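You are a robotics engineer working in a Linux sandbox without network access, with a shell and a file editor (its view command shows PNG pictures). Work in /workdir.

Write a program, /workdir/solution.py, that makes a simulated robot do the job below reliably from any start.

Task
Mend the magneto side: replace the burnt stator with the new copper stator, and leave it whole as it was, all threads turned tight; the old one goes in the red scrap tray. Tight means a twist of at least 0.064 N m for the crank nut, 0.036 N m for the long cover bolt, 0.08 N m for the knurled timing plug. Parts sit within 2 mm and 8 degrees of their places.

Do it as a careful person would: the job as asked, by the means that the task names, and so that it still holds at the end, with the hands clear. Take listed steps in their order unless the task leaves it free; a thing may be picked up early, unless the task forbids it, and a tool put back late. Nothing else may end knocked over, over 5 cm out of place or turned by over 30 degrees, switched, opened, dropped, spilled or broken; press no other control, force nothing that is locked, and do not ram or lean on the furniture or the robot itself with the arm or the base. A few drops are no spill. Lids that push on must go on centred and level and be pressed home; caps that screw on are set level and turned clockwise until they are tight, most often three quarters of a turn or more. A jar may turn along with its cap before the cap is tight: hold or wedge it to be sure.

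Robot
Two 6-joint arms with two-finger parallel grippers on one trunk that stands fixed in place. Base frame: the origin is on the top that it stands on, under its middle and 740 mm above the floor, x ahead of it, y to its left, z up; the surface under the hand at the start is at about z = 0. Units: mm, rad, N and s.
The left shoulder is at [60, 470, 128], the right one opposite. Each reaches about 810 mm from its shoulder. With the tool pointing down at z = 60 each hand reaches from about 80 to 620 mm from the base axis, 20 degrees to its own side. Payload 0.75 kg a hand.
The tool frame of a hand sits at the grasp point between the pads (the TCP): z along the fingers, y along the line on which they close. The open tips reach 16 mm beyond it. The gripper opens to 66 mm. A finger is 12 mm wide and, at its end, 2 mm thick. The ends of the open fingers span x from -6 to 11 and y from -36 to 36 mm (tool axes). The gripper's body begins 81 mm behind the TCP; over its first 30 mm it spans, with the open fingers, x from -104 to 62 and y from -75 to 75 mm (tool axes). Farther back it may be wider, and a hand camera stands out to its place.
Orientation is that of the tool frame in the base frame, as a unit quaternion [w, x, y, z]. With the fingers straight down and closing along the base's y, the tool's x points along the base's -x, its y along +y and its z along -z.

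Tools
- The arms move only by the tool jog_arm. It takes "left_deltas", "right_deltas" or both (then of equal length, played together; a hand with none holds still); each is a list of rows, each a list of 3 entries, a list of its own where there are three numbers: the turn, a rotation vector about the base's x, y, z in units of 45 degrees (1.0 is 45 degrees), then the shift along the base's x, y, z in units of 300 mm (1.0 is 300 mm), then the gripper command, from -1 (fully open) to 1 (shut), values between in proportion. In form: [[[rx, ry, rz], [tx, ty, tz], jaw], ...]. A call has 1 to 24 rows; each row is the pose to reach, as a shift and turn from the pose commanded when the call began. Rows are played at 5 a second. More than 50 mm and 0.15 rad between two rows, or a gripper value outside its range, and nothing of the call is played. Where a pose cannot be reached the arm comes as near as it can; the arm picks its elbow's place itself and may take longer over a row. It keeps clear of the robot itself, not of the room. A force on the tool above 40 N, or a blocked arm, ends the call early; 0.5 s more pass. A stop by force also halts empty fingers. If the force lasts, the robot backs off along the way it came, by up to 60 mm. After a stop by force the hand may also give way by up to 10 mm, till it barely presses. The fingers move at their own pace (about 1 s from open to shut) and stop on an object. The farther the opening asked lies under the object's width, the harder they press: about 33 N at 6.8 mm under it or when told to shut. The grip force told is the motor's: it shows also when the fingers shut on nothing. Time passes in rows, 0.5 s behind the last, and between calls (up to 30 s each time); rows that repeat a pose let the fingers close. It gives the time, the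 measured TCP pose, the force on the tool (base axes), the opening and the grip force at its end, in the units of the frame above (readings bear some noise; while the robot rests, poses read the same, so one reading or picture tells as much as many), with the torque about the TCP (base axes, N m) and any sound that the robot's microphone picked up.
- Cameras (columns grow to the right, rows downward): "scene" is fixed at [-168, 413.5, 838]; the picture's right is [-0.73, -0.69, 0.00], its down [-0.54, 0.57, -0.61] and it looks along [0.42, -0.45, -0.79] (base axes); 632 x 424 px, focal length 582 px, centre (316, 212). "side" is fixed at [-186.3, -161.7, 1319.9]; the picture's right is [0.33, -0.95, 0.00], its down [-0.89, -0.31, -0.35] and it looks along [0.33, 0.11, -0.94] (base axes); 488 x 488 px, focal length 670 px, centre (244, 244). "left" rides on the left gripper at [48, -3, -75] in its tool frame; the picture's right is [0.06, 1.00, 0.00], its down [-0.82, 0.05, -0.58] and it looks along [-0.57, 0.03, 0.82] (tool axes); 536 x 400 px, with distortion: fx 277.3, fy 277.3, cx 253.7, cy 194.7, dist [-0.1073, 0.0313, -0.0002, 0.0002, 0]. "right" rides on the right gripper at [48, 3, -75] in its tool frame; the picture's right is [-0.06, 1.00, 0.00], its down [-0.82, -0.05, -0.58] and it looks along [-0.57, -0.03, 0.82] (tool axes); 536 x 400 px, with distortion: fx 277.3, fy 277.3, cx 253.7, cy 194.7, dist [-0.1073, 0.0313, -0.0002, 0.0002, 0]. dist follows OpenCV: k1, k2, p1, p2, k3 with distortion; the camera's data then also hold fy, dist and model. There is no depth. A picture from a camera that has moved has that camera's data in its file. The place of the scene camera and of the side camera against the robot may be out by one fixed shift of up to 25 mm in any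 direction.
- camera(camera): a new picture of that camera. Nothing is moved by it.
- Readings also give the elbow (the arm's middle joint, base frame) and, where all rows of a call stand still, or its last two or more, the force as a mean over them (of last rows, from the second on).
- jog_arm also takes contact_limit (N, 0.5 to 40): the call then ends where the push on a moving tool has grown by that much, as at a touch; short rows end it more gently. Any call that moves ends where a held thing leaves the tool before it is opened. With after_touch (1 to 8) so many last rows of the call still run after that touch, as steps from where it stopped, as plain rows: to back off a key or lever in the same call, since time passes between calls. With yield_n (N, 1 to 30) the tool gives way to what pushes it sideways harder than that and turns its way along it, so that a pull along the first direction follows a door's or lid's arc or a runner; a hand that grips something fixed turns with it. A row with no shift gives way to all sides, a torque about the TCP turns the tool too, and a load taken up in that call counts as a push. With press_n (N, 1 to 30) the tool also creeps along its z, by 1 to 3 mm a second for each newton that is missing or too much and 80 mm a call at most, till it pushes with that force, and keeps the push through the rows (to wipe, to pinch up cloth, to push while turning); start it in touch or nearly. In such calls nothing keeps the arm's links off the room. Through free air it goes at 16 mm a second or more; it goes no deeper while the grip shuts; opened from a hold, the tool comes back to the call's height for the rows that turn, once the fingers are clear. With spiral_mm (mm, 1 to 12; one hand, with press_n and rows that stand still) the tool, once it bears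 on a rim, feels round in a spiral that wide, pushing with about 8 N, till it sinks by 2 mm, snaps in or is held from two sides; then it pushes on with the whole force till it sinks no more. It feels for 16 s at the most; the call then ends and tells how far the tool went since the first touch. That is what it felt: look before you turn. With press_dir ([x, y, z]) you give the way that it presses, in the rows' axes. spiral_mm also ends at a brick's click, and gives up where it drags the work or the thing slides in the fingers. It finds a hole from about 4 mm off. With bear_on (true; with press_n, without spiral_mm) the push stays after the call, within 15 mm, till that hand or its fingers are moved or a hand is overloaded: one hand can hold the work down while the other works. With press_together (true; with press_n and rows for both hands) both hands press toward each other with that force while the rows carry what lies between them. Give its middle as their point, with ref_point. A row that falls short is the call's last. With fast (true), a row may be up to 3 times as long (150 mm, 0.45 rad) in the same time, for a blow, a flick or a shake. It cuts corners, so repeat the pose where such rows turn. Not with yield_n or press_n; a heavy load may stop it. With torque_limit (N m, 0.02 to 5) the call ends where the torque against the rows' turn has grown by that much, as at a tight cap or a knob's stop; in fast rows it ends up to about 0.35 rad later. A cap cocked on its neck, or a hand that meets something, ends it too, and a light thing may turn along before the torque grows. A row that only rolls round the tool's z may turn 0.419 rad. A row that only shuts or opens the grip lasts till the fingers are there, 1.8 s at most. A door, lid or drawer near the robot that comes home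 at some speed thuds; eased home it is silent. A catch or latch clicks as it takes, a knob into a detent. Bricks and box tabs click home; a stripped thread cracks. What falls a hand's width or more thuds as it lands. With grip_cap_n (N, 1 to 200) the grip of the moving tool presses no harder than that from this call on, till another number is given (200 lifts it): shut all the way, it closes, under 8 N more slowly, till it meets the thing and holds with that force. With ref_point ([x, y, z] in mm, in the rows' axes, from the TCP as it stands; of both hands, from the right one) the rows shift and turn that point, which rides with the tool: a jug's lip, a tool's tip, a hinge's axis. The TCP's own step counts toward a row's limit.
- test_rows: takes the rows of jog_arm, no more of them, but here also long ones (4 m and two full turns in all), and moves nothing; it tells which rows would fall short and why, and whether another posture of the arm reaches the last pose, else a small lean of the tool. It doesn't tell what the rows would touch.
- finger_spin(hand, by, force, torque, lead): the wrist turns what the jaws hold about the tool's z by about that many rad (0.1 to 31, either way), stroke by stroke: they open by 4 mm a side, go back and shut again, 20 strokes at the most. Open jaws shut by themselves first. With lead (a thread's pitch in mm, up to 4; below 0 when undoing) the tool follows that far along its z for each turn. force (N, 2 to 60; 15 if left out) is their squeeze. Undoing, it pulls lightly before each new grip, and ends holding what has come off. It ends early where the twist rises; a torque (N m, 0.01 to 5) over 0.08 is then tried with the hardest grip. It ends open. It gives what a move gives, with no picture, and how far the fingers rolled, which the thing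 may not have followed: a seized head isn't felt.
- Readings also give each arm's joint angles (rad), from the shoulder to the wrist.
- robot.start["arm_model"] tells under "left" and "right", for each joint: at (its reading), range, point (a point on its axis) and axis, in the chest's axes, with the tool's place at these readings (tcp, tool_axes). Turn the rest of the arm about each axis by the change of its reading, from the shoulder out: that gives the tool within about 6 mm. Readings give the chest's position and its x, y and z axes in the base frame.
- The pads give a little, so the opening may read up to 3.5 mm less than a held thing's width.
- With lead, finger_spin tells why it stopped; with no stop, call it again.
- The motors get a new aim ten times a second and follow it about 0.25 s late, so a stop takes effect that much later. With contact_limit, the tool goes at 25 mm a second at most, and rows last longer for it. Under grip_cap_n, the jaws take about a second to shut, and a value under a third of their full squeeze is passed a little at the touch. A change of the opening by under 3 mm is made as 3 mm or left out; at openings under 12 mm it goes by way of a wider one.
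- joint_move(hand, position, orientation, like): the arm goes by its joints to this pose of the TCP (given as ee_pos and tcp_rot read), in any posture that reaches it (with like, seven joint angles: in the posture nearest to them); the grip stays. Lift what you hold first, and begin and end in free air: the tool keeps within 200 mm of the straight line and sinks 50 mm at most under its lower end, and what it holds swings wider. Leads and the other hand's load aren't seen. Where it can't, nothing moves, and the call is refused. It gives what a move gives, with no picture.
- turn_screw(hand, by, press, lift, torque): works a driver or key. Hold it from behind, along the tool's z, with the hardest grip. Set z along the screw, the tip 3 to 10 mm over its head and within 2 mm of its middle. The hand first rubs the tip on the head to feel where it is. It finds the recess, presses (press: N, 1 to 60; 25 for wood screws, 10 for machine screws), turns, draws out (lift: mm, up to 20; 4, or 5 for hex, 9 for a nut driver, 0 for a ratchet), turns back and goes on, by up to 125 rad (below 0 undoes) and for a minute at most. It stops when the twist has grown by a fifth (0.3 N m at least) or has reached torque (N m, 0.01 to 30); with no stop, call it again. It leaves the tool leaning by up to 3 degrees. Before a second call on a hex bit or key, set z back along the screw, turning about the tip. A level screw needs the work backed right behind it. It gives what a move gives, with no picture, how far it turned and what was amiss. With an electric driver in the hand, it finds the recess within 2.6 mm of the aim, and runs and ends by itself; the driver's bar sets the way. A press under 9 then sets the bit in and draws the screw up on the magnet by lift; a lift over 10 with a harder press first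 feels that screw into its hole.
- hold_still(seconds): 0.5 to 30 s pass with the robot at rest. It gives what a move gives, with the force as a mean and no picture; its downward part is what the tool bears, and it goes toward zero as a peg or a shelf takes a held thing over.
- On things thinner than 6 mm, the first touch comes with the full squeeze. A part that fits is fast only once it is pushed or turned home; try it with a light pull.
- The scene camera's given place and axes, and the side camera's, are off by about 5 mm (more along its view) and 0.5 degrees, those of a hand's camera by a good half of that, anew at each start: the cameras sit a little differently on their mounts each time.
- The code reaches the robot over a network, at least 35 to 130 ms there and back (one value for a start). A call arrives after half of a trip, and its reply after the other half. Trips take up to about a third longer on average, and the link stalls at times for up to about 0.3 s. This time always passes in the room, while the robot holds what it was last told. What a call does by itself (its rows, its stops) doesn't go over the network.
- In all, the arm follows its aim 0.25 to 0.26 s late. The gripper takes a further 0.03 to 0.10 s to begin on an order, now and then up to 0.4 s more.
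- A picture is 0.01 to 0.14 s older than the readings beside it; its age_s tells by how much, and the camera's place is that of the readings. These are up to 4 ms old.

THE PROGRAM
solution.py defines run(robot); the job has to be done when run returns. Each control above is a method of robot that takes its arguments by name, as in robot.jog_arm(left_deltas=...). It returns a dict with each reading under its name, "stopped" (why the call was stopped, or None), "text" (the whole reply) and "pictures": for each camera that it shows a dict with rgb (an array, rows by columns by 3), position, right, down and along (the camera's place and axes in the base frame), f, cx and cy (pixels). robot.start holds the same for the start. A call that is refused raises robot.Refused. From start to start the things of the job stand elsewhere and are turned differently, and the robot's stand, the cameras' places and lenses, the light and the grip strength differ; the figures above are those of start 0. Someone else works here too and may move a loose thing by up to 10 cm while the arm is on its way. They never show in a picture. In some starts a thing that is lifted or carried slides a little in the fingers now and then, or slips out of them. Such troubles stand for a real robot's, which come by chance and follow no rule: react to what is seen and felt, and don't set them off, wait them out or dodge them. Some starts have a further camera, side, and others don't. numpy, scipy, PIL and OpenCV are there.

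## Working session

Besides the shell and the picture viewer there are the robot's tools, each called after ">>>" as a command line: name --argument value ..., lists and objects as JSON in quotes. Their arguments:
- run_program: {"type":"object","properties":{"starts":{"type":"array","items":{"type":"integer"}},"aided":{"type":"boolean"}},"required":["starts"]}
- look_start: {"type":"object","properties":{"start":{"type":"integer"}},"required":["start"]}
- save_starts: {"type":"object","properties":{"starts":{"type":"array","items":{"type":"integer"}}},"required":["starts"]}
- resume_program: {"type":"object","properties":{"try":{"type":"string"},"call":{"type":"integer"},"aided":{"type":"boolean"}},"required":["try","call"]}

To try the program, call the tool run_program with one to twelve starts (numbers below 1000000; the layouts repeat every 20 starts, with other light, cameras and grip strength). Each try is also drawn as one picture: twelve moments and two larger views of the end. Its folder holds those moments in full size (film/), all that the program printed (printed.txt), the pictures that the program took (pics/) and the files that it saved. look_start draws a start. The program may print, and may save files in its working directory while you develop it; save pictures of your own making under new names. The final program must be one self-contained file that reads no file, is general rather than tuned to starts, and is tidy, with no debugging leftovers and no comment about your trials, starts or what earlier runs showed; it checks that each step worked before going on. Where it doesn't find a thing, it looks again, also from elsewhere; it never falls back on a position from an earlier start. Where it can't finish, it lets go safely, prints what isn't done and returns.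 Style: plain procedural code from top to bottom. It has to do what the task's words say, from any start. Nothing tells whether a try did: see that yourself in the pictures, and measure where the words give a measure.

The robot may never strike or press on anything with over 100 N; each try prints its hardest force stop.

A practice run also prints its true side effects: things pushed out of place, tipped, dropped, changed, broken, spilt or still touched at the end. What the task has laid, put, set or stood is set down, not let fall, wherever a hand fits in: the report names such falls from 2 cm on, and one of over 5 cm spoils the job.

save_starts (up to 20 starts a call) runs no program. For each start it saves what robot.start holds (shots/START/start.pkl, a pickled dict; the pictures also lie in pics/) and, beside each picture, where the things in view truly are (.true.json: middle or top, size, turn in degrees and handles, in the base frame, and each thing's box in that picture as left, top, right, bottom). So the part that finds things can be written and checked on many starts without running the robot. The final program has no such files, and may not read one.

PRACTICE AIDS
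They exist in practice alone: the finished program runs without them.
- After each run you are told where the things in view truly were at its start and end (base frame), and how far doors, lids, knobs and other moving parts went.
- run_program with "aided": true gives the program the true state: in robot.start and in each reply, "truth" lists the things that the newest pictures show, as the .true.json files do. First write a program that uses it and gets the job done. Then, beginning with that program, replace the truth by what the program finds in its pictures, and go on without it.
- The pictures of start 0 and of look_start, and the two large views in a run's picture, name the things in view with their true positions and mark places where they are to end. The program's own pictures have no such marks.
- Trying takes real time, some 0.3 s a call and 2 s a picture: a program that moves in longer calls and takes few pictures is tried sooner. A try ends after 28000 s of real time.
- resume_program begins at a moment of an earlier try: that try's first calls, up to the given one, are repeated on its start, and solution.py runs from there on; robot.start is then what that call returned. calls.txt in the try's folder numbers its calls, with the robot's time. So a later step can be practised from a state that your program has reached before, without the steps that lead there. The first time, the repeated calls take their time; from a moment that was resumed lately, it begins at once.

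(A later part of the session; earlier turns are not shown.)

```bash
cd /workdir; cat src/50_parts.py
```

```text
# ---------------------------------------------------------------- the parts

def grips(contact, pad, headings, leans=(0,)):
    """Tool poses in a part's frame that put a point of the pads on a point of the part."""
    axes = [spin((degrees - 90) * DEG) @ DOWN @ turn([0, lean * DEG, 0]) for degrees in headings for lean in leans]
    return [Record(R=R, p=np.array(contact) - R @ pad) for R in axes]


def attitudes(tilts, spins=(0,)):
    """Ways in which a fallen part may lie, but for the direction of its tilt."""
    return [turn([tilt * DEG, 0, 0]) @ spin(degrees * DEG) for tilt in tilts for degrees in spins]


def make_part(name, outline, **facts):
    """All that is kept about a part. Its frame has its origin under its middle; R and t give its present pose.

    seat: where it rests, not turned, on the engine. radius, top, tiers, overhang: its bulk. load: its weight in N.
    yaws, falls: how it may stand and how it may lie. least_share: how much of its outline has to be seen.
    mark: the outline of what tells its pose from that half a turn on.
    grips, lean_weight: the ways to take it, and how much a leaning hand counts against one.
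    care: how much a long way counts against a place to park it.
    opening, widths: the opening to come with and those that show a hold. pace: the step in which it is drawn off.
    """
    usual = dict(small=facts['radius'] < 20, tiers=[(facts['radius'], facts['top'])], overhang=0, load=0,
                 care=1.5, least_share=0.6, mark=None, lean_weight=150, pace=12, R=np.eye(3), t=facts['seat'],
                 mounted=True, placed=False, fallen=False, grip=None, failed=[])
    return Record(name=name, outline=outline, **{**usual, **facts})


def make_parts():
    """The loose bolts hang out below the cover. They and the nut leave a thread's mouth only under a slow pull."""
    any_way, sixths = range(0, 360, 15), range(30, 360, 60)
    stator = dict(seat=58.5 * UP, radius=40, top=15, load=1, yaws=np.arange(0, 120, 5) * DEG,
                  falls=attitudes((10, 24), range(0, 60, 10)), least_share=0.45, mark=lugs_outline,
                  grips=[grip for lug in (60, 180, 300)
                         for grip in grips(polar(2.7, lug, 9), (3, 0, 11.5), (lug, lug + 180), (-10, -5, 0, 5, 10))],
                  lean_weight=20, opening=66, widths=(53, 60))
    return Record(
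        cover=make_part('cover', cover_outline, seat=60 * UP, radius=90, top=79, overhang=10, load=4, care=0.5,
                        yaws=[0.0], falls=attitudes((6, 14, 22)), mark=loose_heads_outline,
                        grips=grips(75 * UP, (2, 0, 10), any_way), opening=46, widths=(26, 31.5), pace=0.6),
        nut=make_part('crank nut', nut_outline, seat=104.2 * UP, radius=11, top=11,
                      yaws=np.arange(0, 60, 10) * DEG, falls=attitudes((10, 97), (0, 30)) + attitudes([172]),
                      grips=grips(7 * UP, (2, 0, 12.8), sixths, (-12, 0, 12)), opening=32, widths=(15, 19.5), pace=0.6),
        washer=make_part('washer', washer_outline, seat=94 * UP, radius=13, top=3,
                         yaws=[0.0], falls=attitudes((5, 27, 90)), least_share=0.45,
                         grips=[grip for lean in (-27, -10, 0, 10, 27)
                                for grip in grips(1.5 * UP, (3 - lean / 9, 0, 15), any_way, [lean])],
                         lean_weight=30, opening=36, widths=(20.5, 25)),
        flywheel=make_part('flywheel', flywheel_outline, seat=56 * UP, radius=50, top=38, tiers=[(50, 21), (14, 38)],
                           load=3, care=1, yaws=np.arange(0, 360, 10) * DEG, falls=attitudes((8, 20, 34, 50)),
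                           grips=grips(33 * UP, (3, 0, 12), sixths, (-12, 0, 12)), opening=44, widths=(26.5, 31)),
        burnt=make_part('burnt stator', stator_outline, **stator),
        copper=make_part('copper stator', stator_outline, mounted=False, **stator))


def poles(degrees):
    """Points on the windings of these poles of a stator, spread so that no glint covers them all."""
    return np.array([spin(bearing * DEG) @ [x, y, 12] for x in (27, 32) for y in (-4, 0, 4) for bearing in degrees])


COPPER_PATCHES = [(poles((30, 150, 210, 270, 330)), COPPER, 6), (poles((90,)), COPPER, -1),
                  (circle(8, 0, 6), BENCH, 1), (circle(48, 6, 12), BENCH, 1)]
RIB_POINTS = np.array([[[way * x, y * np.sqrt(59 ** 2 - x ** 2), 56.5] for y in np.linspace(-1, 1, 41)]
                       for way in (-1, 1) for x in np.r_[31:40:0.25, 45:54:0.25]])


def along_ribs(shot, R, t, within, step):
    """The cover's axes, turned by up to so many degrees until they run along the ribs on its top."""
    def sharpness(axes):
        a, b = (project(shot, (RIB_POINTS + [x, 0, 0]) @ axes.T + t) for x in (-0.25, 0.25))
        slope = sample(shot.channels[..., 0], b) - sample(shot.channels[..., 0], a)
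        return (np.mean(np.clip(slope, -0.03, 0.03) * (sample(shot.clear, a) > 0.99), 1) ** 2).sum()

    return max((R @ spin(degrees * DEG) for degrees in np.arange(-within, within, step)), key=sharpness)


def coppery(shot, R, t):
    """How much a stator at this pose looks like the new one, which has copper on all poles but a white one."""
    copper, white = (sample(shot.materials[..., COPPER], project(shot, points @ R.T + t)).mean()
                     for points, _, _ in COPPER_PATCHES[:2])
    return copper - white / 2


def fit_outline(shot, part, R, t, spread, ranges=(6, 4, 3, 2, 2)):
    """Where a part has fallen, it may as well be brighter as darker than what lies round it."""
    def outline(eye):
        *shape, contrast = part.outline(eye)
        return *shape, contrast * (not part.fallen)

    return fit(shot, outline, R, t, spread, ranges)


def fit_part(shot, part, R, t, spread, ranges=(6, 4, 3, 2, 2)):
    """The part's pose near a guess, and whether the picture bears it out."""
    found = fit_outline(shot, part, R, t, spread, ranges)
    if part.name == 'cover':
        found.R = along_ribs(shot, tilted_like(R, found.R), found.t, 4, 0.1)
    found.good = found.share > part.least_share and found.whole > 0.35
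    return found


def leeway(part, shift):
    """The spread for fitting a loose part: one that stands on the bench has a known height and no tilt."""
    if part.fallen:
        return [shift, shift, 1.5 if part.small else shift] + [0.02 * shift] * 3
    return [shift, shift, 0.4 * shift, 1e-3, 1e-3, 0.025 * shift]


def examine(shot, part, guess):
    """Fit a part where the search has put it, and settle which way round it lies."""
    spread = leeway(part, 5)
    found = fit_outline(shot, part, guess.R, guess.t, spread)
    R, t = tilted_like(guess.R, found.R), found.t
    if part.name == 'cover':
        R = along_ribs(shot, R, t, 90, 1)
    elif not part.small:
        R = max((found.R @ spin(yaw) for yaw in part.yaws),
                key=lambda R: fit_outline(shot, part, R, t, spread, (3, 2)).count)
    if part.mark:
        R = max(R, R @ spin(np.pi), key=lambda R: search(shot, edge_patches(part.mark, R), t, 3, 1, [0])[0].score)
    found = fit_part(shot, part, R, t, spread)
    if_standing, if_fallen = (0.75, 0.6) if part.small else (0.6, 0.7)
    found.good = found.whole > 0.55 and found.share > (if_fallen if part.fallen else if_standing)
    if 'stator' in part.name:
        thirds = [found.R @ spin(degrees * DEG) for degrees in (0, 120, 240)]
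        found.R = max(thirds, key=lambda R: coppery(shot, R, found.t))
        found.good &= (coppery(shot, found.R, found.t) > 0.4) == (part.name == 'copper stator')
    return found


def other_parts(part):
    return [other for other in vars(world.parts).values() if other is not part]


def could_lie(part, t, level):
    """Whether something bears a part at this level there, and no other part is known to stand in its place."""
    if level > 10:
        borne = beyond_case(t) < 25 if level > 40 else span(t - world.tray) < 90
        taken = (span(t) < 40 and level < 60) or any(span(t[:2] - at) < 13 for at in (COIL, *DOWELS))
        return borne and not (part.small and taken)
    return beyond_case(t) > 0 and all(span(t - other.t) > min(other.radius, 75)
                                      for other in other_parts(part) if other.placed)


def beside_case(shot, part, t):
    """The picture without the case, if this may hide some of a small part at the level of t."""
    return without(shot, CASE_RIM[:, :3] + 50 * UP) if part.small and t[2] < 10 else shot


def spot_part(shot, part, places, fallen):
    """The best fit of a part on these level areas (middle, radius), standing or fallen in any way; or None."""
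    guesses, part.fallen = [], fallen
    for middle, radius in places:
        view = beside_case(shot, part, middle)
        for R in part.falls if fallen else [np.eye(3)]:
            step, yaws = (3, np.arange(0, 360, 15) * DEG) if fallen else (2, part.yaws)
            for guess in search(view, edge_patches(part.outline, R), middle + hang(part, R) * UP, radius,
                                1.25 if part.small else step, yaws, 2):
                guess.R, guess.view = guess.R @ R, view
                if guess.score > 0.3 and could_lie(part, guess.t, middle[2]):
                    guesses.append(guess)
    guesses.sort(key=lambda guess: -guess.score)
    fits = [examine(guess.view, part, guess) for guess in guesses[:10 if fallen else 3]]
    for found in sorted(fits, key=lambda found: -found.whole)[:2]: note(' guess', part.name, found.t, round(heading(found.R[:, 0]) / DEG, 1), 't', round(np.arccos(min(1, found.R[2, 2])) / DEG), round(found.share, 2), round(found.whole, 2), found.count, found.good)
    return max((found for found in fits if found.good), key=lambda found: found.whole, default=None)


def take_overviews():
    """Pictures along the ways of the nut and the washer, which are too plain to be told by shape if they fall."""
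    targets = (60 * UP, world.parts.nut.spot, world.parts.washer.spot)
    return [look_at(world.arm, target, 300, angle, CRANK) for target in targets for angle in (-1.5, 1.5)]


def changes(part):
    """The places where new overviews differ most from the kept ones, other than by the work done since."""
    grid = level_grid(part.spot / 2, 160, 2, 0)
    grid[..., 2] = np.where(span(grid.T).T < 50, 82.5, np.where(beyond_case(grid) < 0, 50.5, 0))
    known = [np.vstack([circle(other.radius + 15, z, 12, other.spot) for z in (0, other.top)])
             for other in other_parts(part)] + [np.vstack([circle(16, z, 12) for z in (92, 112)])]
    change = np.zeros(grid.shape[:2], np.float32)
    for old, new in zip(world.overviews, take_overviews()):
        (before, then), (after, now) = ([sample(layer, project(shot, grid)) for layer in (shot.channels, shot.clear)]
                                        for shot in (old, without(new, *known)))
        unexplained = after - np.clip(after, cv2.erode(before, None), cv2.dilate(before, None))
        difference = np.minimum(np.linalg.norm(unexplained, axis=2), 0.1) * cv2.erode(then * now, None, iterations=3)
        change = np.maximum(change, cv2.GaussianBlur(difference, (0, 0), 3))
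    change *= ramp(off_way(grid, part.spot), 240, 40) * ramp(on_map(world.headroom, grid), 30, 60)
    for _ in range(4):
        i, j = np.unravel_index(change.argmax(), change.shape)
        note(' change', grid[i, j], round(float(change[i, j]), 3), true(part.name))
        if change[i, j] > 0.01:
            yield grid[i, j]
        cv2.circle(change, (int(j), int(i)), 14, 0, -1)


def sightings(arm, part):
    """What one look after another shows of a loose part: where it was last, where it may have fallen, round about."""
    last, distance = part.t * FLAT, 240 if part.small else 270
    views = [(last, distance, 0), (last, distance + 60, 1.8), (last, distance + 60, -1.8)]
    views += [(last + offset, distance + 60, 0) for offset in circle(170, 0, 6)]
    for count, (target, distance, angle) in enumerate(views):
        shot = look_at(arm, target + 60 * UP * (beyond_case(target) < 30), distance, angle, part.spot)
        places = [(target, 260), (world.tray + 4 * UP, 50)]
        yield spot_part(shot, part, places, False)
        if not part.small:
            places += [(np.array([0, -40, z]), 140) for z in (50.5, 66)] + [(world.tray + 18 * UP, 70)]
            yield spot_part(shot, part, places, True)
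        elif count == 2:
            leads = ((place, 14) for place in changes(part)) if world.parts.flywheel.mounted else [(50.5 * UP, 62)]
            for place, radius in leads:
                for angle in (0, 1.8, -1.8):
                    yield spot_part(look_at(arm, place, 200, angle, part.spot), part, [(place, radius)], True)


def find(arm, part):
    """Look for a loose part and keep its pose. Whether it was found."""
    jaws(arm, 66)
    for found in sightings(arm, part):
        if found:
            part.R, part.t = found.R, found.t
            note('found', part.name, part.t, round(heading(part.R[:, 0]) / DEG, 1), 't', round(np.arccos(min(1, found.R[2, 2])) / DEG), true(part.name))
            return True
    part.fallen = False
    return False


def is_seated(arm, part):
    """Whether a picture from where the hand stands shows the part in its place on the engine."""
    found = fit_part(shoot(arm), part, np.eye(3), part.seat, [2, 2, 2, 0.02, 0.02, 0.05])
    note(' lies', part.name, found.t - part.seat, turn_vector(found.R) / DEG, round(found.share, 2), round(found.whole, 2), true(part.name))
    miss = found.t - part.seat
    return found.good and span(miss) < 3.5 and abs(miss[2]) < 2.2 and np.linalg.norm(turn_vector(found.R)) < 5.5 * DEG


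# ---------------------------------------------------------------- picking up and setting down

# How far the hand can lean either way about its closing line with the fingertips on the bench, in degrees.
FULL_LEANS = (-45, 32)


def tool_at(grip, R, t, height=0.0):
    """The tool pose that goes with this grip when the part has this pose, raised by a height."""
    return t + R @ grip.p + height * UP, R @ grip.R


def awkwardness(arm, part, p, R):
    """How badly a tool pose suits the wrist's range, the arm's reach and the surroundings."""
    try:
        *_, pitch, rolled = readings_for(arm, p, R)
    except Stuck:
        return 100
    wrist = 0.05 * rolled ** 2 + 20 * ramp(abs(rolled), 2.6, 3.0) + 20 * ramp(abs(pitch - 1.25), 0.8, 1.0)
    elbow = 6 * ramp(stretch(arm, p + 50 * UP, R), 555, 605)
    return wrist + elbow + crowding(p, R, part) + 10 * (not clears_pole(p, R))


def choose_grip(arm, part, places):
    """The grip that is least awkward at all these places, leans least and is unlike those that have just failed."""
    def cost(grip):
        failures = sum(ramp(np.linalg.norm(turn_vector(R.T @ part.R @ grip.R)), 0.7, 0) for R in part.failed)
        return (sum(awkwardness(arm, part, *tool_at(grip, *place)) for place in places)
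                + lean_weight * (1 + grip.R[2, 2]) + 3 * np.tanh(failures))

    lean_weight = (3 if part.fallen else part.lean_weight) / (1 + len(part.failed) ** 2)
    return min(righting_grips(part) if tumbled(part) else part.grips, key=cost)


def tumbled(part):
    return part.small and part.R[2, 2] < 0.7


def righting_grips(part):
    """Grips across the rim of a tumbled part. They lean, if there is room, against the turn that will right it."""
    R = part.R
    hinges = np.arange(0, 360, 30) if R[2, 2] < -0.85 else np.array([heading(R[:, 2]) / DEG - 90])
    return [Record(R=R.T @ grip.R, p=grip.p @ R) for turned, lean in zip((0, 180), FULL_LEANS)
            for grip in grips(min(part.top / 2, 3) * R[:, 2], (3, 0, 10), hinges + turned, (0, lean / 2, lean))]


def shut_on(arm, part, grip):
    """Shut the fingers. Whether the opening then shows that they hold the part."""
    jaws(arm, 0, grip_cap_n=200)
    note('shut', part.name, arm.width, pose(arm)[0], true(part.name))
    if not part.widths[0] < arm.width < part.widths[1] + 3 * tumbled(part):
        return False
    arm.held, arm.load, part.grip, part.placed, part.failed = part, part.load, grip, False, []
    return True


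def release(arm, width):
    """Take the load off the arm and open the fingers. The part's place is kept for the next look."""
    part, arm.held, arm.load = arm.held, None, 0.0
    if part:
        p, R = pose(arm)
        axes = R @ part.grip.R.T
        part.R, part.t, part.fallen = spin(heading(axes[:, 0])), p - axes @ part.grip.p, False
        swing(arm, arm.q)
    jaws(arm, width)


def grip_mounted(arm, part, goal):
    """Grip a part in its place on the engine. A wrong opening tells whether the fingers were too high or low."""
    part.R, part.t, height = np.eye(3), part.seat, 0.0
    grip = choose_grip(arm, part, [(part.R, part.t), goal])
    for attempt in range(5):
        if attempt % 2 == 0:
            jaws(arm, 66)
            travel(arm, *tool_at(grip, part.R, part.t, 45))
            sight_engine(arm)
        jaws(arm, part.opening)
        go(arm, *tool_at(grip, part.R, part.t, 15), within=1.0, height_within=2.0)
        go(arm, *tool_at(grip, part.R, part.t, height), height_within=0.7)
        if shut_on(arm, part, grip):
            return
        height += 0.9 if arm.width > part.widths[0] else -0.9
        jaws(arm, part.opening)
    rise(arm, 40)
    part.mounted = False


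def grip_loose(arm, part, goal):
    """Grip a part that has been found, looking again on the way in, in case it has been moved."""
    def before(distance):
        p, R = tool_at(grip, part.R, part.t)
        return p - distance * R[:, 2], R

    grip = choose_grip(arm, part, [(part.R, part.t)] + [goal] * (not part.fallen))
    note(' grip', np.round(part.R @ grip.R[:, 2], 2), round(heading(part.R @ grip.R[:, 1]) / DEG), round(awkwardness(arm, part, *before(0)), 1))
    if part.fallen and awkwardness(arm, part, *before(0)) > 9:
        raise Stuck(f'the {part.name} has fallen where the hand cannot get at it')
    travel(arm, *before(50))
    for distance in (50, 15):
        shot = beside_case(shoot(arm), part, part.t)
        found = fit_part(shot, part, part.R, part.t, leeway(part, 3), (8, 5, 3, 2, 2))
        note(' again', found.t - part.t, round(heading(found.R[:, 0]) / DEG, 1), 't', round(np.arccos(min(1, found.R[2, 2])) / DEG), round(found.share, 2), round(found.whole, 2))
        if not found.good:
            break
        part.R, part.t = found.R, found.t
        if distance == 50:
            jaws(arm, part.opening)
            if not go(arm, *before(15), within=1.0, height_within=2.0):
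                break
    else:
        if tumbled(part) or (part.name == 'washer' and span(part.t) > 5):
            there = go(arm, *before(4), height_within=1.5) and lower(arm, *before(0), 4) < 5
            press(arm, arm.q, 4)
        else:
            there = go(arm, *before(0), height_within=0.8)
        if there and shut_on(arm, part, grip):
            return
        jaws(arm, part.opening)
    part.failed.append(part.R @ grip.R)
    glide(arm, *before(50))


def check_hold(arm, supported):
    """Measure in a picture how the part sits in the fingers. Gives how far its rim has moved since the last time."""
    part, (p, R), shot = arm.held, pose(arm), shoot(arm)
    shot.R, shot.t = R.T @ shot.R, (shot.t - p) @ R
    axes, middle = part.grip.R.T, -part.grip.p @ part.grip.R
    tilt = 1e-3 if supported or part.small else 0.04
    spread = [2, 1.5, 0.2 if supported else 1.5, tilt / 4, tilt, 1e-3 if part.name in ('cover', 'washer') else 0.04]
    found = fit_part(shot, part, axes, middle, spread, (8, 6, 4, 3, 2, 2))
    if part.name == 'cover' and not supported and abs(turn_vector(axes.T @ found.R)[2]) < 1.2 * DEG:
        # Glints on the ribs can feign so slight a turn.
        found.R = tilted_like(axes, found.R)
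    change = np.linalg.norm(found.t - middle) + part.radius * np.linalg.norm(turn_vector(found.R @ axes.T))
    note(' hold', part.name, found.t - middle, turn_vector(found.R @ axes.T) / DEG, round(found.share, 2), round(found.whole, 2), true(part.name))
    if found.share < part.least_share:
        return np.inf
    part.grip = Record(R=found.R.T, p=-found.t @ found.R)
    return change


def lift_off(arm):
    """Draw the held part straight up until it is clear of the crank."""
    part, (p, R) = arm.held, pose(arm)
    clear = clear_height(part, R)
    for z in (p[2] + 16, p[2] + 30, clear, clear):
        height = pose(arm)[0][2]
        if height < clear - 3:
            glide(arm, p * FLAT + min(z, clear) * UP, R, part.pace if height < p[2] + 13 else 12)
    note('lifted', part.name, pose(arm)[0], true(part.name))
    if pose(arm)[0][2] < clear - 8:
        raise Stuck(f'the {part.name} does not come off')
    part.mounted = False


def draw_back(arm):
    """Move back along the fingers, which also frees a part that lies under the edge of the case."""
    p, R = pose(arm)
    glide(arm, p - 45 * R[:, 2], R, 15)


def set_down(arm, place, R=np.eye(3)):
    """Lower the held part until the bench bears it, and let go."""
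    part = arm.held
    travel(arm, *tool_at(part.grip, R, place, 14))
    height = lower(arm, *tool_at(part.grip, R, place), 14)
    note('down', part.name, round(height, 1), true(part.name))
    if height > 12:
        rise(arm, 20)
        raise Stuck(f'the {part.name} meets something where it is to be set down')
    release(arm, part.opening)
    part.placed = True
    rise(arm, 30)


def turn_over(arm, part):
    """Set a tumbled part down turned as far toward upright as the hand can lean."""
    axes = max((DOWN @ turn([0, lean * DEG, 0]) @ part.grip.R.T for lean in FULL_LEANS), key=lambda R: R[2, 2])
    place = part.spot + hang(part, axes) * UP
    set_down(arm, place, min((spin(degrees * DEG) @ axes for degrees in range(0, 360, 15)),
                             key=lambda R: awkwardness(arm, part, *tool_at(part.grip, R, place))))


def pick_up(arm, part, goal):
    """One try at gripping a part, wherever it is. False if it is out of sight or reach."""
    if part.mounted:
        grip_mounted(arm, part, goal)
        return True
    if not find(arm, part):
        return False
    if part.small and world.parts.flywheel.mounted and span(part.t) < 67 and part.t[2] < 75:
        return False
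    if part.name == 'cover' and np.linalg.norm(part.t - part.seat) < 3:
        # It has dropped back, and its bolts may have caught in their threads.
        undo_bolts(BOLT.length - 1)
        part.mounted = True
        return True
    grip_loose(arm, part, goal)
    if arm.held:
        check_hold(arm, not part.fallen)
    return True


def dig_out(part, put_back):
    """Get at a small part that may have fallen into the gap round the flywheel."""
    parts, part.t, part.placed = world.parts, CRANK, False
    above = [(each, put_on) for each, put_on in ((parts.washer, refit_washer), (parts.flywheel, refit_flywheel))
             if each.mounted]
    for each, _ in above:
        put_aside(each)
    put_aside(part)
    for _, put_on in reversed(above if put_back else []):
        put_on()


def handle(arm, part, goal, deliver):
    """Pick a part up and deliver it to a goal (R, t). If it is missed or slips out, look for it and begin again."""
    to_crank, felt_for = span(goal[1]) < 20, False
    for _ in range(12):
        try:
            if arm.held or pick_up(arm, part, goal):
                if not arm.held:
                    continue
                if span(part.t) < 20:
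                    lift_off(arm)
                else:
                    draw_back(arm)
                if tumbled(part):
                    turn_over(arm, part)
                elif to_crank and (part.t[2] > 10 or part.R[2, 2] < 0.99):
                    # Only a part that stood on the bench is held truly enough to go over the crank.
                    set_down(arm, part.spot)
                else:
                    return deliver()
            elif span(part.t) < 20 and not part.small and not felt_for:
                part.mounted = felt_for = True
            elif part.small and world.parts.flywheel.mounted:
                dig_out(part, to_crank)
            else:
                raise Stuck(f'the {part.name} was not found')
        except Lost as trouble:
            note('LOST', trouble, pose(arm)[0], true(part.name))
            print(f'Trying again, because {trouble}.')
            release(arm, 66)
            # A small part on the crank is hard to see, but easy to feel.
            part.mounted = part.small and span(part.t) < 80
            rise(arm, 20)
    raise Stuck(f'the {part.name} could not be moved')


def put_aside(part):
    if not part.placed:
        handle(world.arm, part, (np.eye(3), part.spot), lambda: set_down(world.arm, part.spot))


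def thread_on(arm, part, guided, rest, slack, axes=np.eye(3)):
    """Lower the held part over the crank, from the height at which it is guided to that at which it is let go."""
    travel(arm, *tool_at(part.grip, axes, part.seat, 118 + part.overhang - part.seat[2]))
    for attempt, offset in enumerate([np.zeros(3)] * 2 + list(circle(1.2, 0, 4))):
        if not part.small and check_hold(arm, False) > (5 if part.name == 'cover' else 9):
            break
        turned = spin((0, 0, 3, -3, 6, -6)[attempt] * DEG * (part.name == 'flywheel')) @ axes
        go(arm, *tool_at(part.grip, turned, part.seat + offset, guided + 8), within=1.2, height_within=3.0)
        go(arm, *tool_at(part.grip, turned, part.seat + offset, guided), within=0.6,
           height_within=2.5 if rest < guided else 1.5)
        note(' over', part.name, pose(arm)[0], true(part.name))
        p, R = tool_at(part.grip, turned, part.seat + offset, rest)
        height = lower(arm, p, R, 10) if rest < guided else pose(arm)[0][2] - p[2]
        note(' rests', part.name, round(height, 1), pose(arm)[0], true(part.name))
        if height < slack:
            return
        glide(arm, *tool_at(part.grip, axes, part.seat, guided + 8), part.pace)
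    lift_off(arm)
    set_down(arm, part.spot)
    raise Lost(f'the {part.name} does not go into its place as it is held')
```

```bash
cd /workdir; cat src/10_head.py src/20_arm.py
```

```text
"""Replace the burnt stator on the magneto side of the engine.

Each arm is first calibrated against the engine with its hand camera. Then the bolts, cover, nut,
washer and flywheel come off and are parked on free bench, the stators are swapped, and all goes
back in reverse order, with the twist of every thread measured.

Places are in the engine's frame: the origin is on the crank axis at the height of the bench, z is
up and the sprocket lies toward -y. Lengths are in mm; angles are in rad unless said otherwise.
"""
from itertools import permutations, product
from types import SimpleNamespace as Record

import cv2
import numpy as np

UP = np.array([0.0, 0.0, 1.0])
FLAT = np.array([1.0, 1.0, 0.0])
DOWN = np.diag([-1.0, 1.0, -1.0])
DEG = np.pi / 180

world = Record()


class Stuck(Exception):
    """The job cannot be carried on."""


class Lost(Exception):
    """A part is no longer where it was thought to be, and has to be picked up anew."""


# ---------------------------------------------------------------- geometry

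def turn(vector):
    """The rotation matrix of a rotation vector."""
    return cv2.Rodrigues(np.array(vector, float))[0]


def quaternion(R):
    """The unit quaternion [w, x, y, z] of a rotation matrix."""
    skew = [R[2, 1] - R[1, 2], R[0, 2] - R[2, 0], R[1, 0] - R[0, 1]]
    table = np.empty((4, 4))
    table[0, 0] = 1 + np.trace(R)
    table[0, 1:] = table[1:, 0] = skew
    table[1:, 1:] = R + R.T + (1 - np.trace(R)) * np.eye(3)
    row = table[np.argmax(np.diag(table))]
    return row / np.linalg.norm(row) * (1 if row[0] >= 0 else -1)


def turn_vector(R):
    """The rotation vector of a rotation matrix."""
    w, *axis = quaternion(R)
    size = np.linalg.norm(axis)
    return np.array(axis) * 2 * np.arctan2(size, w) / max(size, 1e-12)


def from_quaternion(wxyz):
    size = np.linalg.norm(wxyz[1:])
    return turn(np.array(wxyz[1:]) * 2 * np.arctan2(size, wxyz[0]) / max(size, 1e-12))


def nearest_rotation(matrix):
    u, _, vt = np.linalg.svd(matrix)
    return u @ vt


def spin(angle):
    return turn(angle * UP)


def tilted_like(R, other):
    """These axes, tilted a little so that their z lies along that of the others."""
    return turn(np.cross(R[:, 2], other[:, 2])) @ R


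def heading(vector):
    return np.arctan2(vector[1], vector[0])


def wrap(angle, period=2 * np.pi):
    return (angle + period / 2) % period - period / 2


def polar(radius, degrees, z=0.0):
    return np.array([radius * np.cos(degrees * DEG), radius * np.sin(degrees * DEG), z])


def span(vector):
    """The level length of a vector."""
    return np.hypot(vector[0], vector[1])


def ramp(value, low, high):
    return np.clip((value - low) / (high - low), 0, 1)


# ---------------------------------------------------------------- arm model

JOINTS = [0, 1, 3, 4, 5, 6]
ROLL_END = 2.7
POLE_RADIUS = 24
# Calibration: joint offsets, camera shift, camera turn, give under gravity, shift of the arm.
OFFSETS, LENS_SHIFT, LENS_TURN, GIVE, SHIFT = (slice(a, b) for a, b in ((0, 6), (6, 9), (9, 12), (12, 15), (15, 18)))
CALIBRATION_SPREAD = np.array([.02, .015, .015, .05, .05, .05] + [3] * 3 + [.005] * 3 + [.015] * 3 + [30, 30, 3])


def make_arm(start, name):
    """All that is kept about one arm, beginning with its nominal model in the base frame."""
    model, picture = start['arm_model'][name], start['pictures'][name]
    chest, middle = nearest_rotation(np.array(start['chest axes']).T), np.array(start['chest position'])
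    axes = np.array(model['axis'])[JOINTS] @ chest.T
    tool = from_quaternion(start[name + '_tcp_rot'])
    lens_R, lens_t = camera_place(picture)
    return Record(name=name, side=1 if name == 'left' else -1, zero=np.array(model['at'])[JOINTS],
                  points=np.array(model['point'])[JOINTS] @ chest.T + middle,
                  axes=axes / np.linalg.norm(axes, axis=1)[:, None],
                  tcp=chest @ model['tcp'] + middle, tool=chest @ nearest_rotation(np.array(model['tool_axes']).T),
                  lens_R=tool.T @ lens_R, lens_t=(lens_t - start[name + '_ee_pos']) @ tool,
                  calibration=np.zeros(18), expected=np.zeros(18), spread=CALIBRATION_SPREAD.copy(), views=[],
                  jaw=-1.0, load=0.0, held=None, parked=False)


def forward(arm, q):
    """The nominal TCP, tool axes and Jacobian in the base frame."""
    R, t, axes, points = np.eye(3), np.zeros(3), [], []
    for axis, point, angle in zip(arm.axes, arm.points, q - arm.zero):
        axes.append(R @ axis)
        points.append(R @ point + t)
        R = R @ turn(axis * angle)
        t = points[-1] - R @ point
    p, axes = R @ arm.tcp + t, np.array(axes)
    return p, R @ arm.tool, np.vstack([np.cross(axes, p - np.array(points)).T, axes.T])


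def weight_levers(arm, q):
    """How strongly the hand's weight turns each joint; about 1 at the shoulder of a stretched arm."""
    _, R, J = forward(arm, q)
    return (J[2] + np.cross(J[3:].T, -130 * R[:, 2])[:, 2]) / 500


def joint_errors(arm, q, calibration):
    at_shoulder, at_elbow, at_wrist = calibration[GIVE]
    return calibration[OFFSETS] + weight_levers(arm, q) * [0, at_shoulder, at_elbow, at_wrist, at_wrist, 0]


def pose(arm, q=None, calibration=None):
    """Where the tool truly is at these readings."""
    q = arm.q if q is None else q
    calibration = arm.calibration if calibration is None else calibration
    p, R, _ = forward(arm, q + joint_errors(arm, q, calibration))
    return (p - world.origin) @ world.axes - calibration[SHIFT], world.axes.T @ R


def lens_pose(arm, q, calibration):
    p, R = pose(arm, q, calibration)
    return R @ turn(calibration[LENS_TURN]) @ arm.lens_R, p + R @ (arm.lens_t + calibration[LENS_SHIFT])


def readings_for(arm, p, R, near=None):
    """The joint readings at which the tool truly has this pose."""
    p, R = world.axes @ (p + arm.calibration[SHIFT]) + world.origin, world.axes @ R
    q = (arm.q if near is None else near) + arm.calibration[OFFSETS]
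    scale = np.array([1 / 300] * 3 + [1] * 3)
    for _ in range(60):
        at, axes, J = forward(arm, q)
        miss, J = np.r_[p - at, turn_vector(R @ axes.T)] * scale, J * scale[:, None]
        if np.abs(miss).max() < 1e-6:
            break
        step = np.linalg.solve(J.T @ J + 1e-6 * np.eye(6), J.T @ miss)
        q = q + step * min(1, 0.3 / np.abs(step).max())
    else:
        raise Stuck(f'the {arm.name} arm cannot reach a place that it needs')
    q = q - joint_errors(arm, q - arm.calibration[OFFSETS], arm.calibration)
    return np.r_[q[:5], wrap(q[5])]


def shoulder(arm):
    return ((arm.points[0] - world.origin) @ world.axes - arm.calibration[SHIFT]) * FLAT


def pole():
    """The foot of the trunk's pole."""
    shifts = [arm.calibration[SHIFT] for arm in world.arms if arm.views] or [np.zeros(3)]
    return (-world.origin @ world.axes - np.mean(shifts, 0)) * FLAT


def reach(arm, p):
    return span(p - shoulder(arm))


def nearest_arm(p):
    return min(world.arms, key=lambda arm: reach(arm, p))


def upright(arm, p, angle=0.0):
    """Tool axes that point straight down at p with the last joint at about this angle."""
    return spin(heading(p - shoulder(arm)) + arm.side * (angle - arm.calibration[5])) @ DOWN


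def stretch(arm, p, R):
    """The distance from the shoulder to the wrist, which is about 604 mm with the elbow straight."""
    return np.linalg.norm(p - 196 * R[:, 2] - shoulder(arm) - 128 * UP)


def body_corners(p, R):
    """The outermost points of the gripper's rails, camera and rear box."""
    rows = ((-104, 22), (-70, 22), (-32, 76), (32, 76), (64, 20))
    return np.array([[x, y, -110] for x, half in rows for y in (-half, 0, half)]) @ R.T + p


def finger_corners(p, R, opening):
    """Points on the outer edges of the fingers, which widen toward their roots."""
    return np.array([[x, way * (opening / 2 + 2 + 0.435 * up), 16 - up] for way in (-1, 1)
                     for up in (0, 10, 25, 42, 60, 80) for x in (-2 - 0.35 * up, 8 + 0.2 * up)]) @ R.T + p


def clears_pole(p, R):
    return span((body_corners(p, R) - pole()).T).min() > POLE_RADIUS + 14


# ---------------------------------------------------------------- arm control

def call(control, **arguments):
    """Use a control of the robot and take in the readings that it gives."""
    reply = getattr(world.robot, control)(**arguments)
    if 'left_ee_pos' in reply:
        take_readings(reply)
    world.snapped |= 'snap' in reply['text']
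    return reply


def take_readings(reply):
    """The joint angles read coarsely, so the finer tool pose is used to refine them."""
    trust = np.array([12.0] * 3 + [1000.0] * 3)
    for arm in world.arms:
        q = np.array(reply[arm.name + '_joint angles'])[JOINTS]
        p, R, J = forward(arm, q)
        read = from_quaternion(reply[arm.name + '_tcp_rot'])
        miss, J = np.r_[reply[arm.name + '_ee_pos'] - p, turn_vector(read @ R.T)] * trust, J * trust[:, None]
        arm.q = q + np.linalg.solve(J.T @ J + 2500 ** 2 * np.eye(6), J.T @ miss)
        arm.width = reply[arm.name + '_grip_width']


def play(arm, q):
    """How far a command must lead each joint to move it down and up, and how far the joint sags."""
    levers = weight_levers(arm, q)
    out = -levers[1]
    sag = np.array([0, 15 * out, 8, 0, 0, 0]) / 1000 - levers * arm.load / 300 * [0, 1, 1, 1, 1, 0]
    return np.array([2, 18 * out, 8, 0, 1, 0]) / 1000, np.array([2, 11 * out, 7, 0, 1, 0]) / 1000, sag


def swing(arm, q):
    """Go to these readings by the joints. This also makes the commanded pose known again."""
    aim = q - play(arm, q)[2]
    p, R, _ = forward(arm, aim)
    call('joint_move', hand=arm.name, position=p.tolist(), orientation=quaternion(R).tolist(),
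         like=np.insert(aim, 2, 0).tolist())
    arm.aim, arm.parked = aim, False


def jog(arm, steps, end, **options):
    """Play (turn, shift) steps that end at the joint command `end`. After a stop, relax in place."""
    rows = [[(w / (np.pi / 4)).tolist(), (shift / 300).tolist(), arm.jaw] for w, shift in steps]
    reply = call('jog_arm', **{arm.name + '_deltas': rows}, **options)
    arm.aim, arm.parked = end, False
    if 'out of reach' in reply['text']:
        reply = {**reply, 'stopped': 'out of reach'}
    if reply['stopped']:
        arm.aim = arm.q
        try:
            swing(arm, arm.q)
        except world.robot.Refused:
            pass
    if arm.held and arm.width < arm.held.widths[0] - 1.5:
        raise Lost(f'the {arm.held.name} left the fingers')
    return reply


def send(arm, aims, **options):
    """Command the joints through these aims, in rows of an allowed length."""
    path, last = [], arm.aim
    for aim in aims:
        (p0, R0, _), (p1, R1, _) = forward(arm, last), forward(arm, aim)
        count = int(max(np.linalg.norm(p1 - p0) / 46, np.linalg.norm(turn_vector(R1 @ R0.T)) / 0.14)) + 1
        path += [last + (aim - last) * (i + 1) / count for i in range(count)]
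        last = aim
    for first in range(0, len(path), 20):
        p0, R0, _ = forward(arm, arm.aim)
        part = path[first:first + 20]
        steps = [(turn_vector(R @ R0.T), p - p0) for p, R, _ in (forward(arm, aim) for aim in part)]
        reply = jog(arm, steps, part[-1], **options)
        if reply['stopped']:
            break
    return reply


def glide(arm, p, R, step=35.0):
    """Move straight to a pose, but round the pole. The commands lead each joint by its friction."""
    p0, R0 = pose(arm)
    tilt, rolled = np.cross(R0[:, 2], R[:, 2]), readings_for(arm, p, R)[5] - arm.q[5]
    tilt /= np.sinc(np.arccos(min(R0[:, 2] @ R[:, 2], 1)) / np.pi)
    count = int(max(np.linalg.norm(p - p0), 300 * np.linalg.norm(tilt), 300 * abs(rolled)) / step) + 1
    at = q = arm.q
    lead, aims = arm.aim - at + play(arm, at)[2], []
    for share in np.arange(1, count + 1) / count:
        point = p0 + (p - p0) * share
        for swerve in range(0, 60, 10):
            q = readings_for(arm, point + polar(swerve, heading(point - pole()) / DEG), turn(tilt * share) @ R0, q)
            q[5] = arm.q[5] + rolled * share
            if share == 1 or span(p - p0) < 50 or clears_pole(*pose(arm, q)):
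                break
        down, up, sag = play(arm, q)
        moves = np.abs(q - at) > 0.001
        lead = np.where(moves, np.where(q > at, up, -down), lead / 2)
        at = np.where(moves, q, at)
        aims.append(at + lead - sag)
    return send(arm, aims + [aims[-1], at + lead / 2 - sag])


def settle(arm, p, R, within=0.7, height_within=1.0):
    """Close in on a pose, as far as may be by the free-running wrist. False if it is worth another go.

    What counts is the place of the TCP or, if a part is held, of the middle of its underside.
    """
    more, last, bias, to_tip = np.zeros(6), np.zeros(6), np.zeros(6), np.eye(6)
    if arm.held:
        to_tip[:3, 3:] = np.cross(np.eye(3), -world.axes @ R @ arm.held.grip.R.T @ arm.held.grip.p).T
    for _ in range(12):
        q, (p0, R0) = arm.q, pose(arm)
        miss = to_tip @ np.r_[world.axes @ (p - p0), world.axes @ turn_vector(R @ R0.T)]
        if span(miss) < within and abs(miss[2]) < height_within and np.linalg.norm(miss[3:]) < 0.75 * DEG:
            return True
        wanted, J = readings_for(arm, p, R) - q, to_tip @ forward(arm, q)[2]
        moves = (np.arange(6) == 0) & (np.abs(wanted) > 0.0015)
        weights = np.array([1, 1, 0, 70, 70, 70])
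        rest = miss - J @ (wanted * moves)
        trim = np.linalg.lstsq(J[:, 3:] * weights[:, None], rest * weights, rcond=None)[0]
        rest = rest - J[:, 3:] @ trim
        if abs(rest[2]) > 0.9 * height_within or np.linalg.norm(rest[3:]) > 0.5 * DEG:
            moves[1:3], trim = np.abs(wanted[1:3]) > 0.001, wanted[3:]
        down, up, sag = play(arm, q)
        more = np.where(moves & (wanted * last > 0), more + 0.002 * (np.abs(wanted) > 0.6 * np.abs(last)), 0)
        last = wanted * moves
        friction = np.maximum(np.where(wanted > 0, up, down) - [.0005, .003, .003, 0, 0, 0], 0)
        lead = np.sign(last) * (friction + more * [0.5, 1, 1, 0, 0, 0])
        goal = q + 0.6 * last + np.r_[0, 0, 0, trim]
        if send(arm, [goal - sag + bias + lead] * 2 + [goal - sag + bias + 0.4 * lead] * 2)['stopped']:
            return True
        bias[3:] = np.clip(bias[3:] + 0.25 * np.clip(goal - arm.q, -0.008, 0.008)[3:], -0.006, 0.006)
    return span(miss) < 1.5 * within


def go(arm, p, R, **tolerances):
    """Move to a pose and close in on it. False if something is in the way."""
    for _ in range(2):
        if glide(arm, p, R)['stopped'] or settle(arm, p, R, **tolerances):
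            break
    return np.linalg.norm(p - pose(arm)[0]) < 5


def rise(arm, by):
    p, R = pose(arm)
    return glide(arm, p + by * UP, R, 20)


def lower(arm, p, R, depth):
    """Step down until something bears the tool, at most this far below p. Gives the height above p.

    Friction also holds the tool back for a step or two, so the weaker the upward force, the more it has to lag.
    """
    rates = np.linalg.solve(forward(arm, arm.q)[2], np.r_[UP, 0, 0, 0])
    step = np.clip(0.01 / np.abs(rates[1:3]).max(), 2, 4)
    for z in np.arange(pose(arm)[0][2] - step, p[2] - depth - step, -step):
        reply = glide(arm, p * FLAT + z * UP, R)
        force = reply[arm.name + '_force'][2]
        if reply['stopped'] or pose(arm)[0][2] > z + step * (0.5 if force > 12 else 1 if force > 0 else 2):
            break
    return pose(arm)[0][2] - p[2]


def press(arm, q, newtons):
    """Lean on the joints from these readings, so that the tool pushes down with about this force."""
    aim = q - play(arm, q)[2] - forward(arm, q)[2][2] * newtons / 150e3
    return send(arm, [arm.aim + (aim - arm.aim) * share for share in (0.3, 0.6, 1, 1, 1)])


def roll(arm, angle, pace=0.4, **options):
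    """Turn only the last joint, to this angle."""
    change = angle - arm.aim[5]
    count = int(abs(change) / pace) + 1
    axis, start = forward(arm, arm.aim)[2][3:, 5], arm.aim
    for first in range(0, count, 24):
        rows = range(1, min(24, count - first) + 1)
        steps = [(axis * change * row / count, np.zeros(3)) for row in rows]
        reply = jog(arm, steps, np.r_[start[:5], start[5] + change * (first + rows[-1]) / count], **options)
        if reply['stopped']:
            break
    return reply


def jaws(arm, width, **options):
    """Open the fingers to this width; 0 shuts them."""
    arm.jaw = float(np.clip(1 - width / 33, -1, 1))
    return jog(arm, [(np.zeros(3), np.zeros(3))], arm.aim, **options)
```

```bash
cd /workdir; cat src/55_threads.py src/90_dev.py; cat /tmp/w/cov.py; cat dev/teach_hook.py
```

```text
# ---------------------------------------------------------------- threads

# For each kind: the TCP's height when it is tight, the pitch and the length of the thread, the opening
# to come with, the widths that the fingers may then show, their squeeze in N and the twist to reach in N m.
BOLT = Record(name='cover bolt', z=135, pitch=1.0, length=6.5, opening=20, widths=(8, 12), squeeze=22, twist=0.14)
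NUT = Record(name='crank nut', z=116.8, pitch=1.25, length=7.2, opening=32, widths=(15, 19.5), squeeze=30, twist=0.19)
PLUG = Record(name='timing plug', z=145, pitch=0.0, length=0.0, opening=44, widths=(26, 31.5), squeeze=200, twist=0.2)
WRIST_STIFFNESS = 10.0
# Fingers that show a smaller opening hold nothing. They may stand beside a head, so they rise before they open.
EMPTY = 3


def stroke_ends(arm, p):
    """The angles of the last joint at the clockwise and anticlockwise end of a stroke that clears the pole."""
    ends = []
    for way in (-arm.side, arm.side):
        angles = way * np.linspace(0, ROLL_END, 28)
        ends.append(angles[np.cumprod([clears_pole(p, upright(arm, p, angle)) for angle in angles]).sum() - 1])
    return ends


def come_over(arm, p):
    """Come above a head with open fingers and check the calibration there."""
    jaws(arm, 66)
    travel(arm, p + 45 * UP, leaning(arm, p + 45 * UP, upright(arm, p)))
    sight_engine(arm)


def take_head(arm, kind, p, angle, squeeze):
    """Roll back to the start of a stroke and shut the middle of the pads on a head."""
    R = upright(arm, p, angle)
    for _ in range(4):
        if arm.width < EMPTY:
            rise(arm, 25)
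        jaws(arm, kind.opening)
        roll(arm, angle)
        at = p - 2 * R[:, 0]
        if pose(arm)[0][2] > p[2] + 15:
            go(arm, at + 14 * UP, R, within=1.5, height_within=2.5)
            glide(arm, at, R)
        settle(arm, at, R, 1.0, 1.3)
        jaws(arm, 0, grip_cap_n=squeeze)
        if kind.widths[0] < arm.width < kind.widths[1]:
            return
        note('MISS', kind.name, arm.width, pose(arm)[0], at)
        p = p + (1 if arm.width > kind.widths[0] else -1) * UP
        leave_head(arm, kind)
        come_over(arm, p)
    raise Lost(f'the fingers do not find the {kind.name}')


def leave_head(arm, kind):
    if arm.width > EMPTY:
        jaws(arm, kind.opening)
    rise(arm, 35)
    roll(arm, 0)


def unscrew(arm, kind, middle, undone=0.0):
    """Undo a thread, out by so much already, until a light pull shows that it is free. Ends holding the head."""
    low = middle + kind.z * UP
    tight_end, loose_end = stroke_ends(arm, low)
    come_over(arm, low)
    for _ in range(24):
        take_head(arm, kind, low + min(undone, kind.length) * UP, tight_end, 200)
        roll(arm, loose_end)
        if arm.width < kind.widths[0]:
            continue
        undone += kind.pitch * abs(arm.q[5] - tight_end) / (2 * np.pi)
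        if undone > kind.length + 0.5 * kind.pitch:
            z = pose(arm)[0][2]
            rise(arm, 8)
            note('pull', kind.name, round(undone, 1), round(pose(arm)[0][2] - z, 1), arm.width, true(kind.name))
            if pose(arm)[0][2] > z + 4.5 and kind.widths[0] < arm.width:
                return
            swing(arm, arm.q)
    raise Stuck(f'the {kind.name} does not come free')


def wring(arm, kind):
    """Turn on in small steps until the wrist's lag shows the wanted twist. Whether it got there."""
    for _ in range(10):
        roll(arm, arm.aim[5] - arm.side * 0.01)
        twist = arm.side * (arm.q[5] - arm.aim[5]) * WRIST_STIFFNESS
        note(' twist', round(twist, 2), DEV.last[arm.name + '_moment'][2], arm.width, arm.q[5] / DEG)
        if not kind.widths[0] < arm.width < kind.widths[1]:
            break
        if twist > kind.twist:
            roll(arm, arm.q[5])
            return True
    return False


def tighten(arm, kind, middle):
    """Do a thread up stroke by stroke until it has run in and takes the wanted twist."""
    low = middle + kind.z * UP
    tight_end, loose_end = stroke_ends(arm, low)
    left = kind.length
    for _ in range(20):
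        take_head(arm, kind, low + max(left, 0) * UP, loose_end if kind.length else 0, kind.squeeze)
        begun = arm.q[5]
        stopped = not kind.length or roll(arm, tight_end, 0.4 if left > 1.7 else 0.15, torque_limit=0.08)['stopped']
        left -= kind.pitch * abs(arm.q[5] - begun) / (2 * np.pi)
        if stopped and arm.width > kind.widths[0] and wring(arm, kind):
            note('tight', kind.name, 'left', round(left, 1), true(kind.name))
            leave_head(arm, kind)
            if left > 2:
                raise Stuck(f'the {kind.name} jams before it has run in')
            return
    raise Stuck(f'the {kind.name} does not get tight')



# ==== development only
import pickle, sys, os, traceback, zlib
np.set_printoptions(precision=2, suppress=True, linewidth=200)
DEV = Record(calls=0, truth=None, clock=0, out=None, last=None)
def note(*a):
    print('[%d %.0f]' % (DEV.calls, DEV.clock), *[round(float(x), 2) if isinstance(x, (float, np.floating)) else x for x in a], file=DEV.out, flush=True)
def dev_load(folder):
    out = []
    with open(folder + '/rec.pkl', 'rb') as f:
        while True:
            try: out.append(pickle.load(f))
            except EOFError: return out
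class DevEnd(BaseException): pass
class DevRobot:
    def __init__(self, robot, resume=None):
        self.robot = robot; self.old = dev_load('/workdir/runs/' + resume[0])[:resume[1] + 1] if resume else []
        self.Refused = robot.Refused if robot else type('Refused', (Exception,), {})
        self.f = open('rec.pkl', 'wb') if robot else None
        self.start = self.old[0][2] if resume else robot.start
        DEV.calls = 0; DEV.truth = self.start.get('truth'); DEV.crank = ([np.array(t['centre']) * FLAT for t in DEV.truth or [] if 'plug' in t['name']] + [None])[0]
        if robot: pickle.dump(('start', {}, self.start), self.f)
    def __getattr__(self, name):
        def f(**k):
            DEV.calls += 1
            if DEV.calls < len(self.old):
                n, k, r = self.old[DEV.calls]
                if n != name: raise RuntimeError('replay differs at %d: %s for %s' % (DEV.calls, name, n))
            elif self.robot is None: raise DevEnd()
            else:
                try: r = getattr(self.robot, name)(**k)
                except self.Refused as e: r = {'refused': str(e)}
            if self.f: pickle.dump((name, k, r), self.f); self.f.flush()
            if 'refused' in r: note('REFUSED', name, r['refused']); raise self.Refused(r['refused'])
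            DEV.truth = r.get('truth', DEV.truth); DEV.clock = r.get('clock', DEV.clock); DEV.last = r
            if r.get('stopped') and 'torque' not in r['stopped']: note('STOP', r['stopped'][:110])
            for l in r['text'].split('\n'):
                if 'heard' in l or 'out of reach' in l or 'leant' in l: note(l[:150])
            return r
        return f
def true(name):
    if DEV.crank is None: return ''
    return ' '.join('T%s y%d t%d' % (np.round(np.array(t['centre']) - DEV.crank).astype(int).tolist(), wrap(t['yaw'] + 90, 360), t['tilt']) for t in DEV.truth or [] if name.split()[-1] in t['name'] and name.split()[0] in t['name'] and 'centre' in t and not (name == 'cover' and 'bolt' in t['name']))
real_run = run
def run(robot):
    DEV.out = open('log.txt', 'w')
    try: real_run(DevRobot(robot, RESUME))
    except Exception: traceback.print_exc(file=DEV.out); print('CRASH', traceback.format_exc()[-300:])
import glob,pickle,re,sys,numpy as np
np.set_printoptions(precision=1,suppress=True,linewidth=200)
def load(f):
    out=[]
    with open(f,'rb') as h:
        while True:
            try: r=pickle.load(h)
            except Exception: return out
            out.append(r[2].get('truth') if isinstance(r[2],dict) else None)
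B=[np.array([80*np.cos(np.radians(a)),80*np.sin(np.radians(a))]) for a in (92,212,332)]
for d in sorted(sum((glob.glob(p) for p in sys.argv[1:]),[])):
    try: log=open(d+'/log.txt').read()
    except: continue
    m=list(re.finditer(r'\[(\d+) \d+\]  over cover .*T\[',log))
    if not m: continue
    T=load(d+'/rec.pkl'); crank=[np.array(t['centre'][:2]) for t in T[0] if 'plug' in t['name']]
    if not crank: continue
    crank=crank[0]
    for mm in m[:1]:
        n=int(mm.group(1))
        def pts(k):
            o={}
            for t in [t for t in T[k] or [] if 'centre' in t]:
                c=np.array(t['centre'][:2])-crank
                if 'bolt' in t['name']:
                    i=int(np.argmin([np.linalg.norm(c-b) for b in B])); o[i]=(c-B[i],t['yaw'],t['centre'][2])
                if 'plug' in t['name']: o[3]=(c,t['yaw'],t['centre'][2])
            return o
        a,b=pts(n),pts(n+1)
        ref=B+[np.zeros(2)]
        A=np.vstack([[[1,0,-ref[i][1]],[0,1,ref[i][0]]] for i in a]); y=np.concatenate([a[i][0] for i in a])
        x=np.linalg.lstsq(A,y,rcond=None)[0]; x[2]*=57.3
        holds=re.findall(r'hold cover (\[.*?\]) (\[.*?\])',log[:mm.start()])[-1]
        print(d[5:], 'n',len(a),'off',x,'worst %.1f'%max(np.linalg.norm(x[:2]+x[2]/57.3*np.array([-r[1],r[0]])) for r in B),'spin',[int((b[i][1]-a[i][1]+180)%360-180) for i in range(3) if i in a and i in b],'hold',*holds)
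KEEP = []
def keep(tag, arm, shot=None):
    shot = shot or shoot(arm); p, R = pose(arm); cover = world.parts.cover
    KEEP.append(dict(tag=tag, q=arm.q.copy(), pose=(p, R), width=arm.width, truth=DEV.truth, crank=DEV.crank, grip=cover.grip, origin=world.origin, axes=world.axes,
                     arm={k: v for k, v in vars(arm).items() if k not in ('held', 'views')},
                     shot=dict(R=R.T @ shot.R, t=(shot.t - p) @ R, focal=shot.focal, centre=shot.centre, dist=shot.dist, channels=shot.channels.astype(np.float16), clear=shot.clear.astype(np.uint8))))
    pickle.dump(KEEP, open('keep.pkl', 'wb'))

def run(robot):
    world.parts = parts = make_parts(); cover = parts.cover; I = np.eye(3)
    try:
        survey(robot); arm = world.arm
        grip = cover.grip = choose_grip(arm, cover, [(I, cover.seat), (I, cover.spot)])
        jaws(arm, 66); travel(arm, *tool_at(grip, I, cover.seat, 45)); sight_engine(arm)
        jaws(arm, 46); go(arm, *tool_at(grip, I, cover.seat, 15), within=1.0, height_within=2.0); go(arm, *tool_at(grip, I, cover.seat), height_within=0.7)
        keep('t46', arm); jaws(arm, 36); keep('t36', arm); jaws(arm, 0); keep('t0', arm); jaws(arm, 46); rise(arm, 40)
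        undo_bolts(); put_aside(cover); world.outline = open_engine_outline
        jaws(arm, 66); travel(arm, 160 * UP, leaning(arm, 160 * UP, upright(arm, 160 * UP))); sight_engine(arm)
        for k in range(3):
            def deliver():
                keep('lifted', arm)
                travel(arm, *tool_at(cover.grip, I, cover.seat, 128 - cover.seat[2])); keep('high', arm); check_hold(arm, False)
                go(arm, *tool_at(cover.grip, I, cover.seat, 20.5), within=1.2, height_within=3.0); keep('mid', arm)
                n = DEV.calls; go(arm, *tool_at(cover.grip, I, cover.seat, 12.5), within=0.3, height_within=1.5); note('settled in', DEV.calls - n); keep('low', arm)
                if k < 2: lift_off(arm); set_down(arm, cover.spot)
                else: jaws(arm, 46); keep('free', arm); let_go_in_place(arm, cover)
            old = globals()['check_hold']
            def spy(arm, supported):
                if supported: keep('bench', arm)
                return old(arm, supported)
            globals()['check_hold'] = spy
            handle(arm, cover, (I, cover.seat), deliver)
            globals()['check_hold'] = old
    except (Stuck, Lost, robot.Refused) as trouble:
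        note('STUCK', trouble)
```

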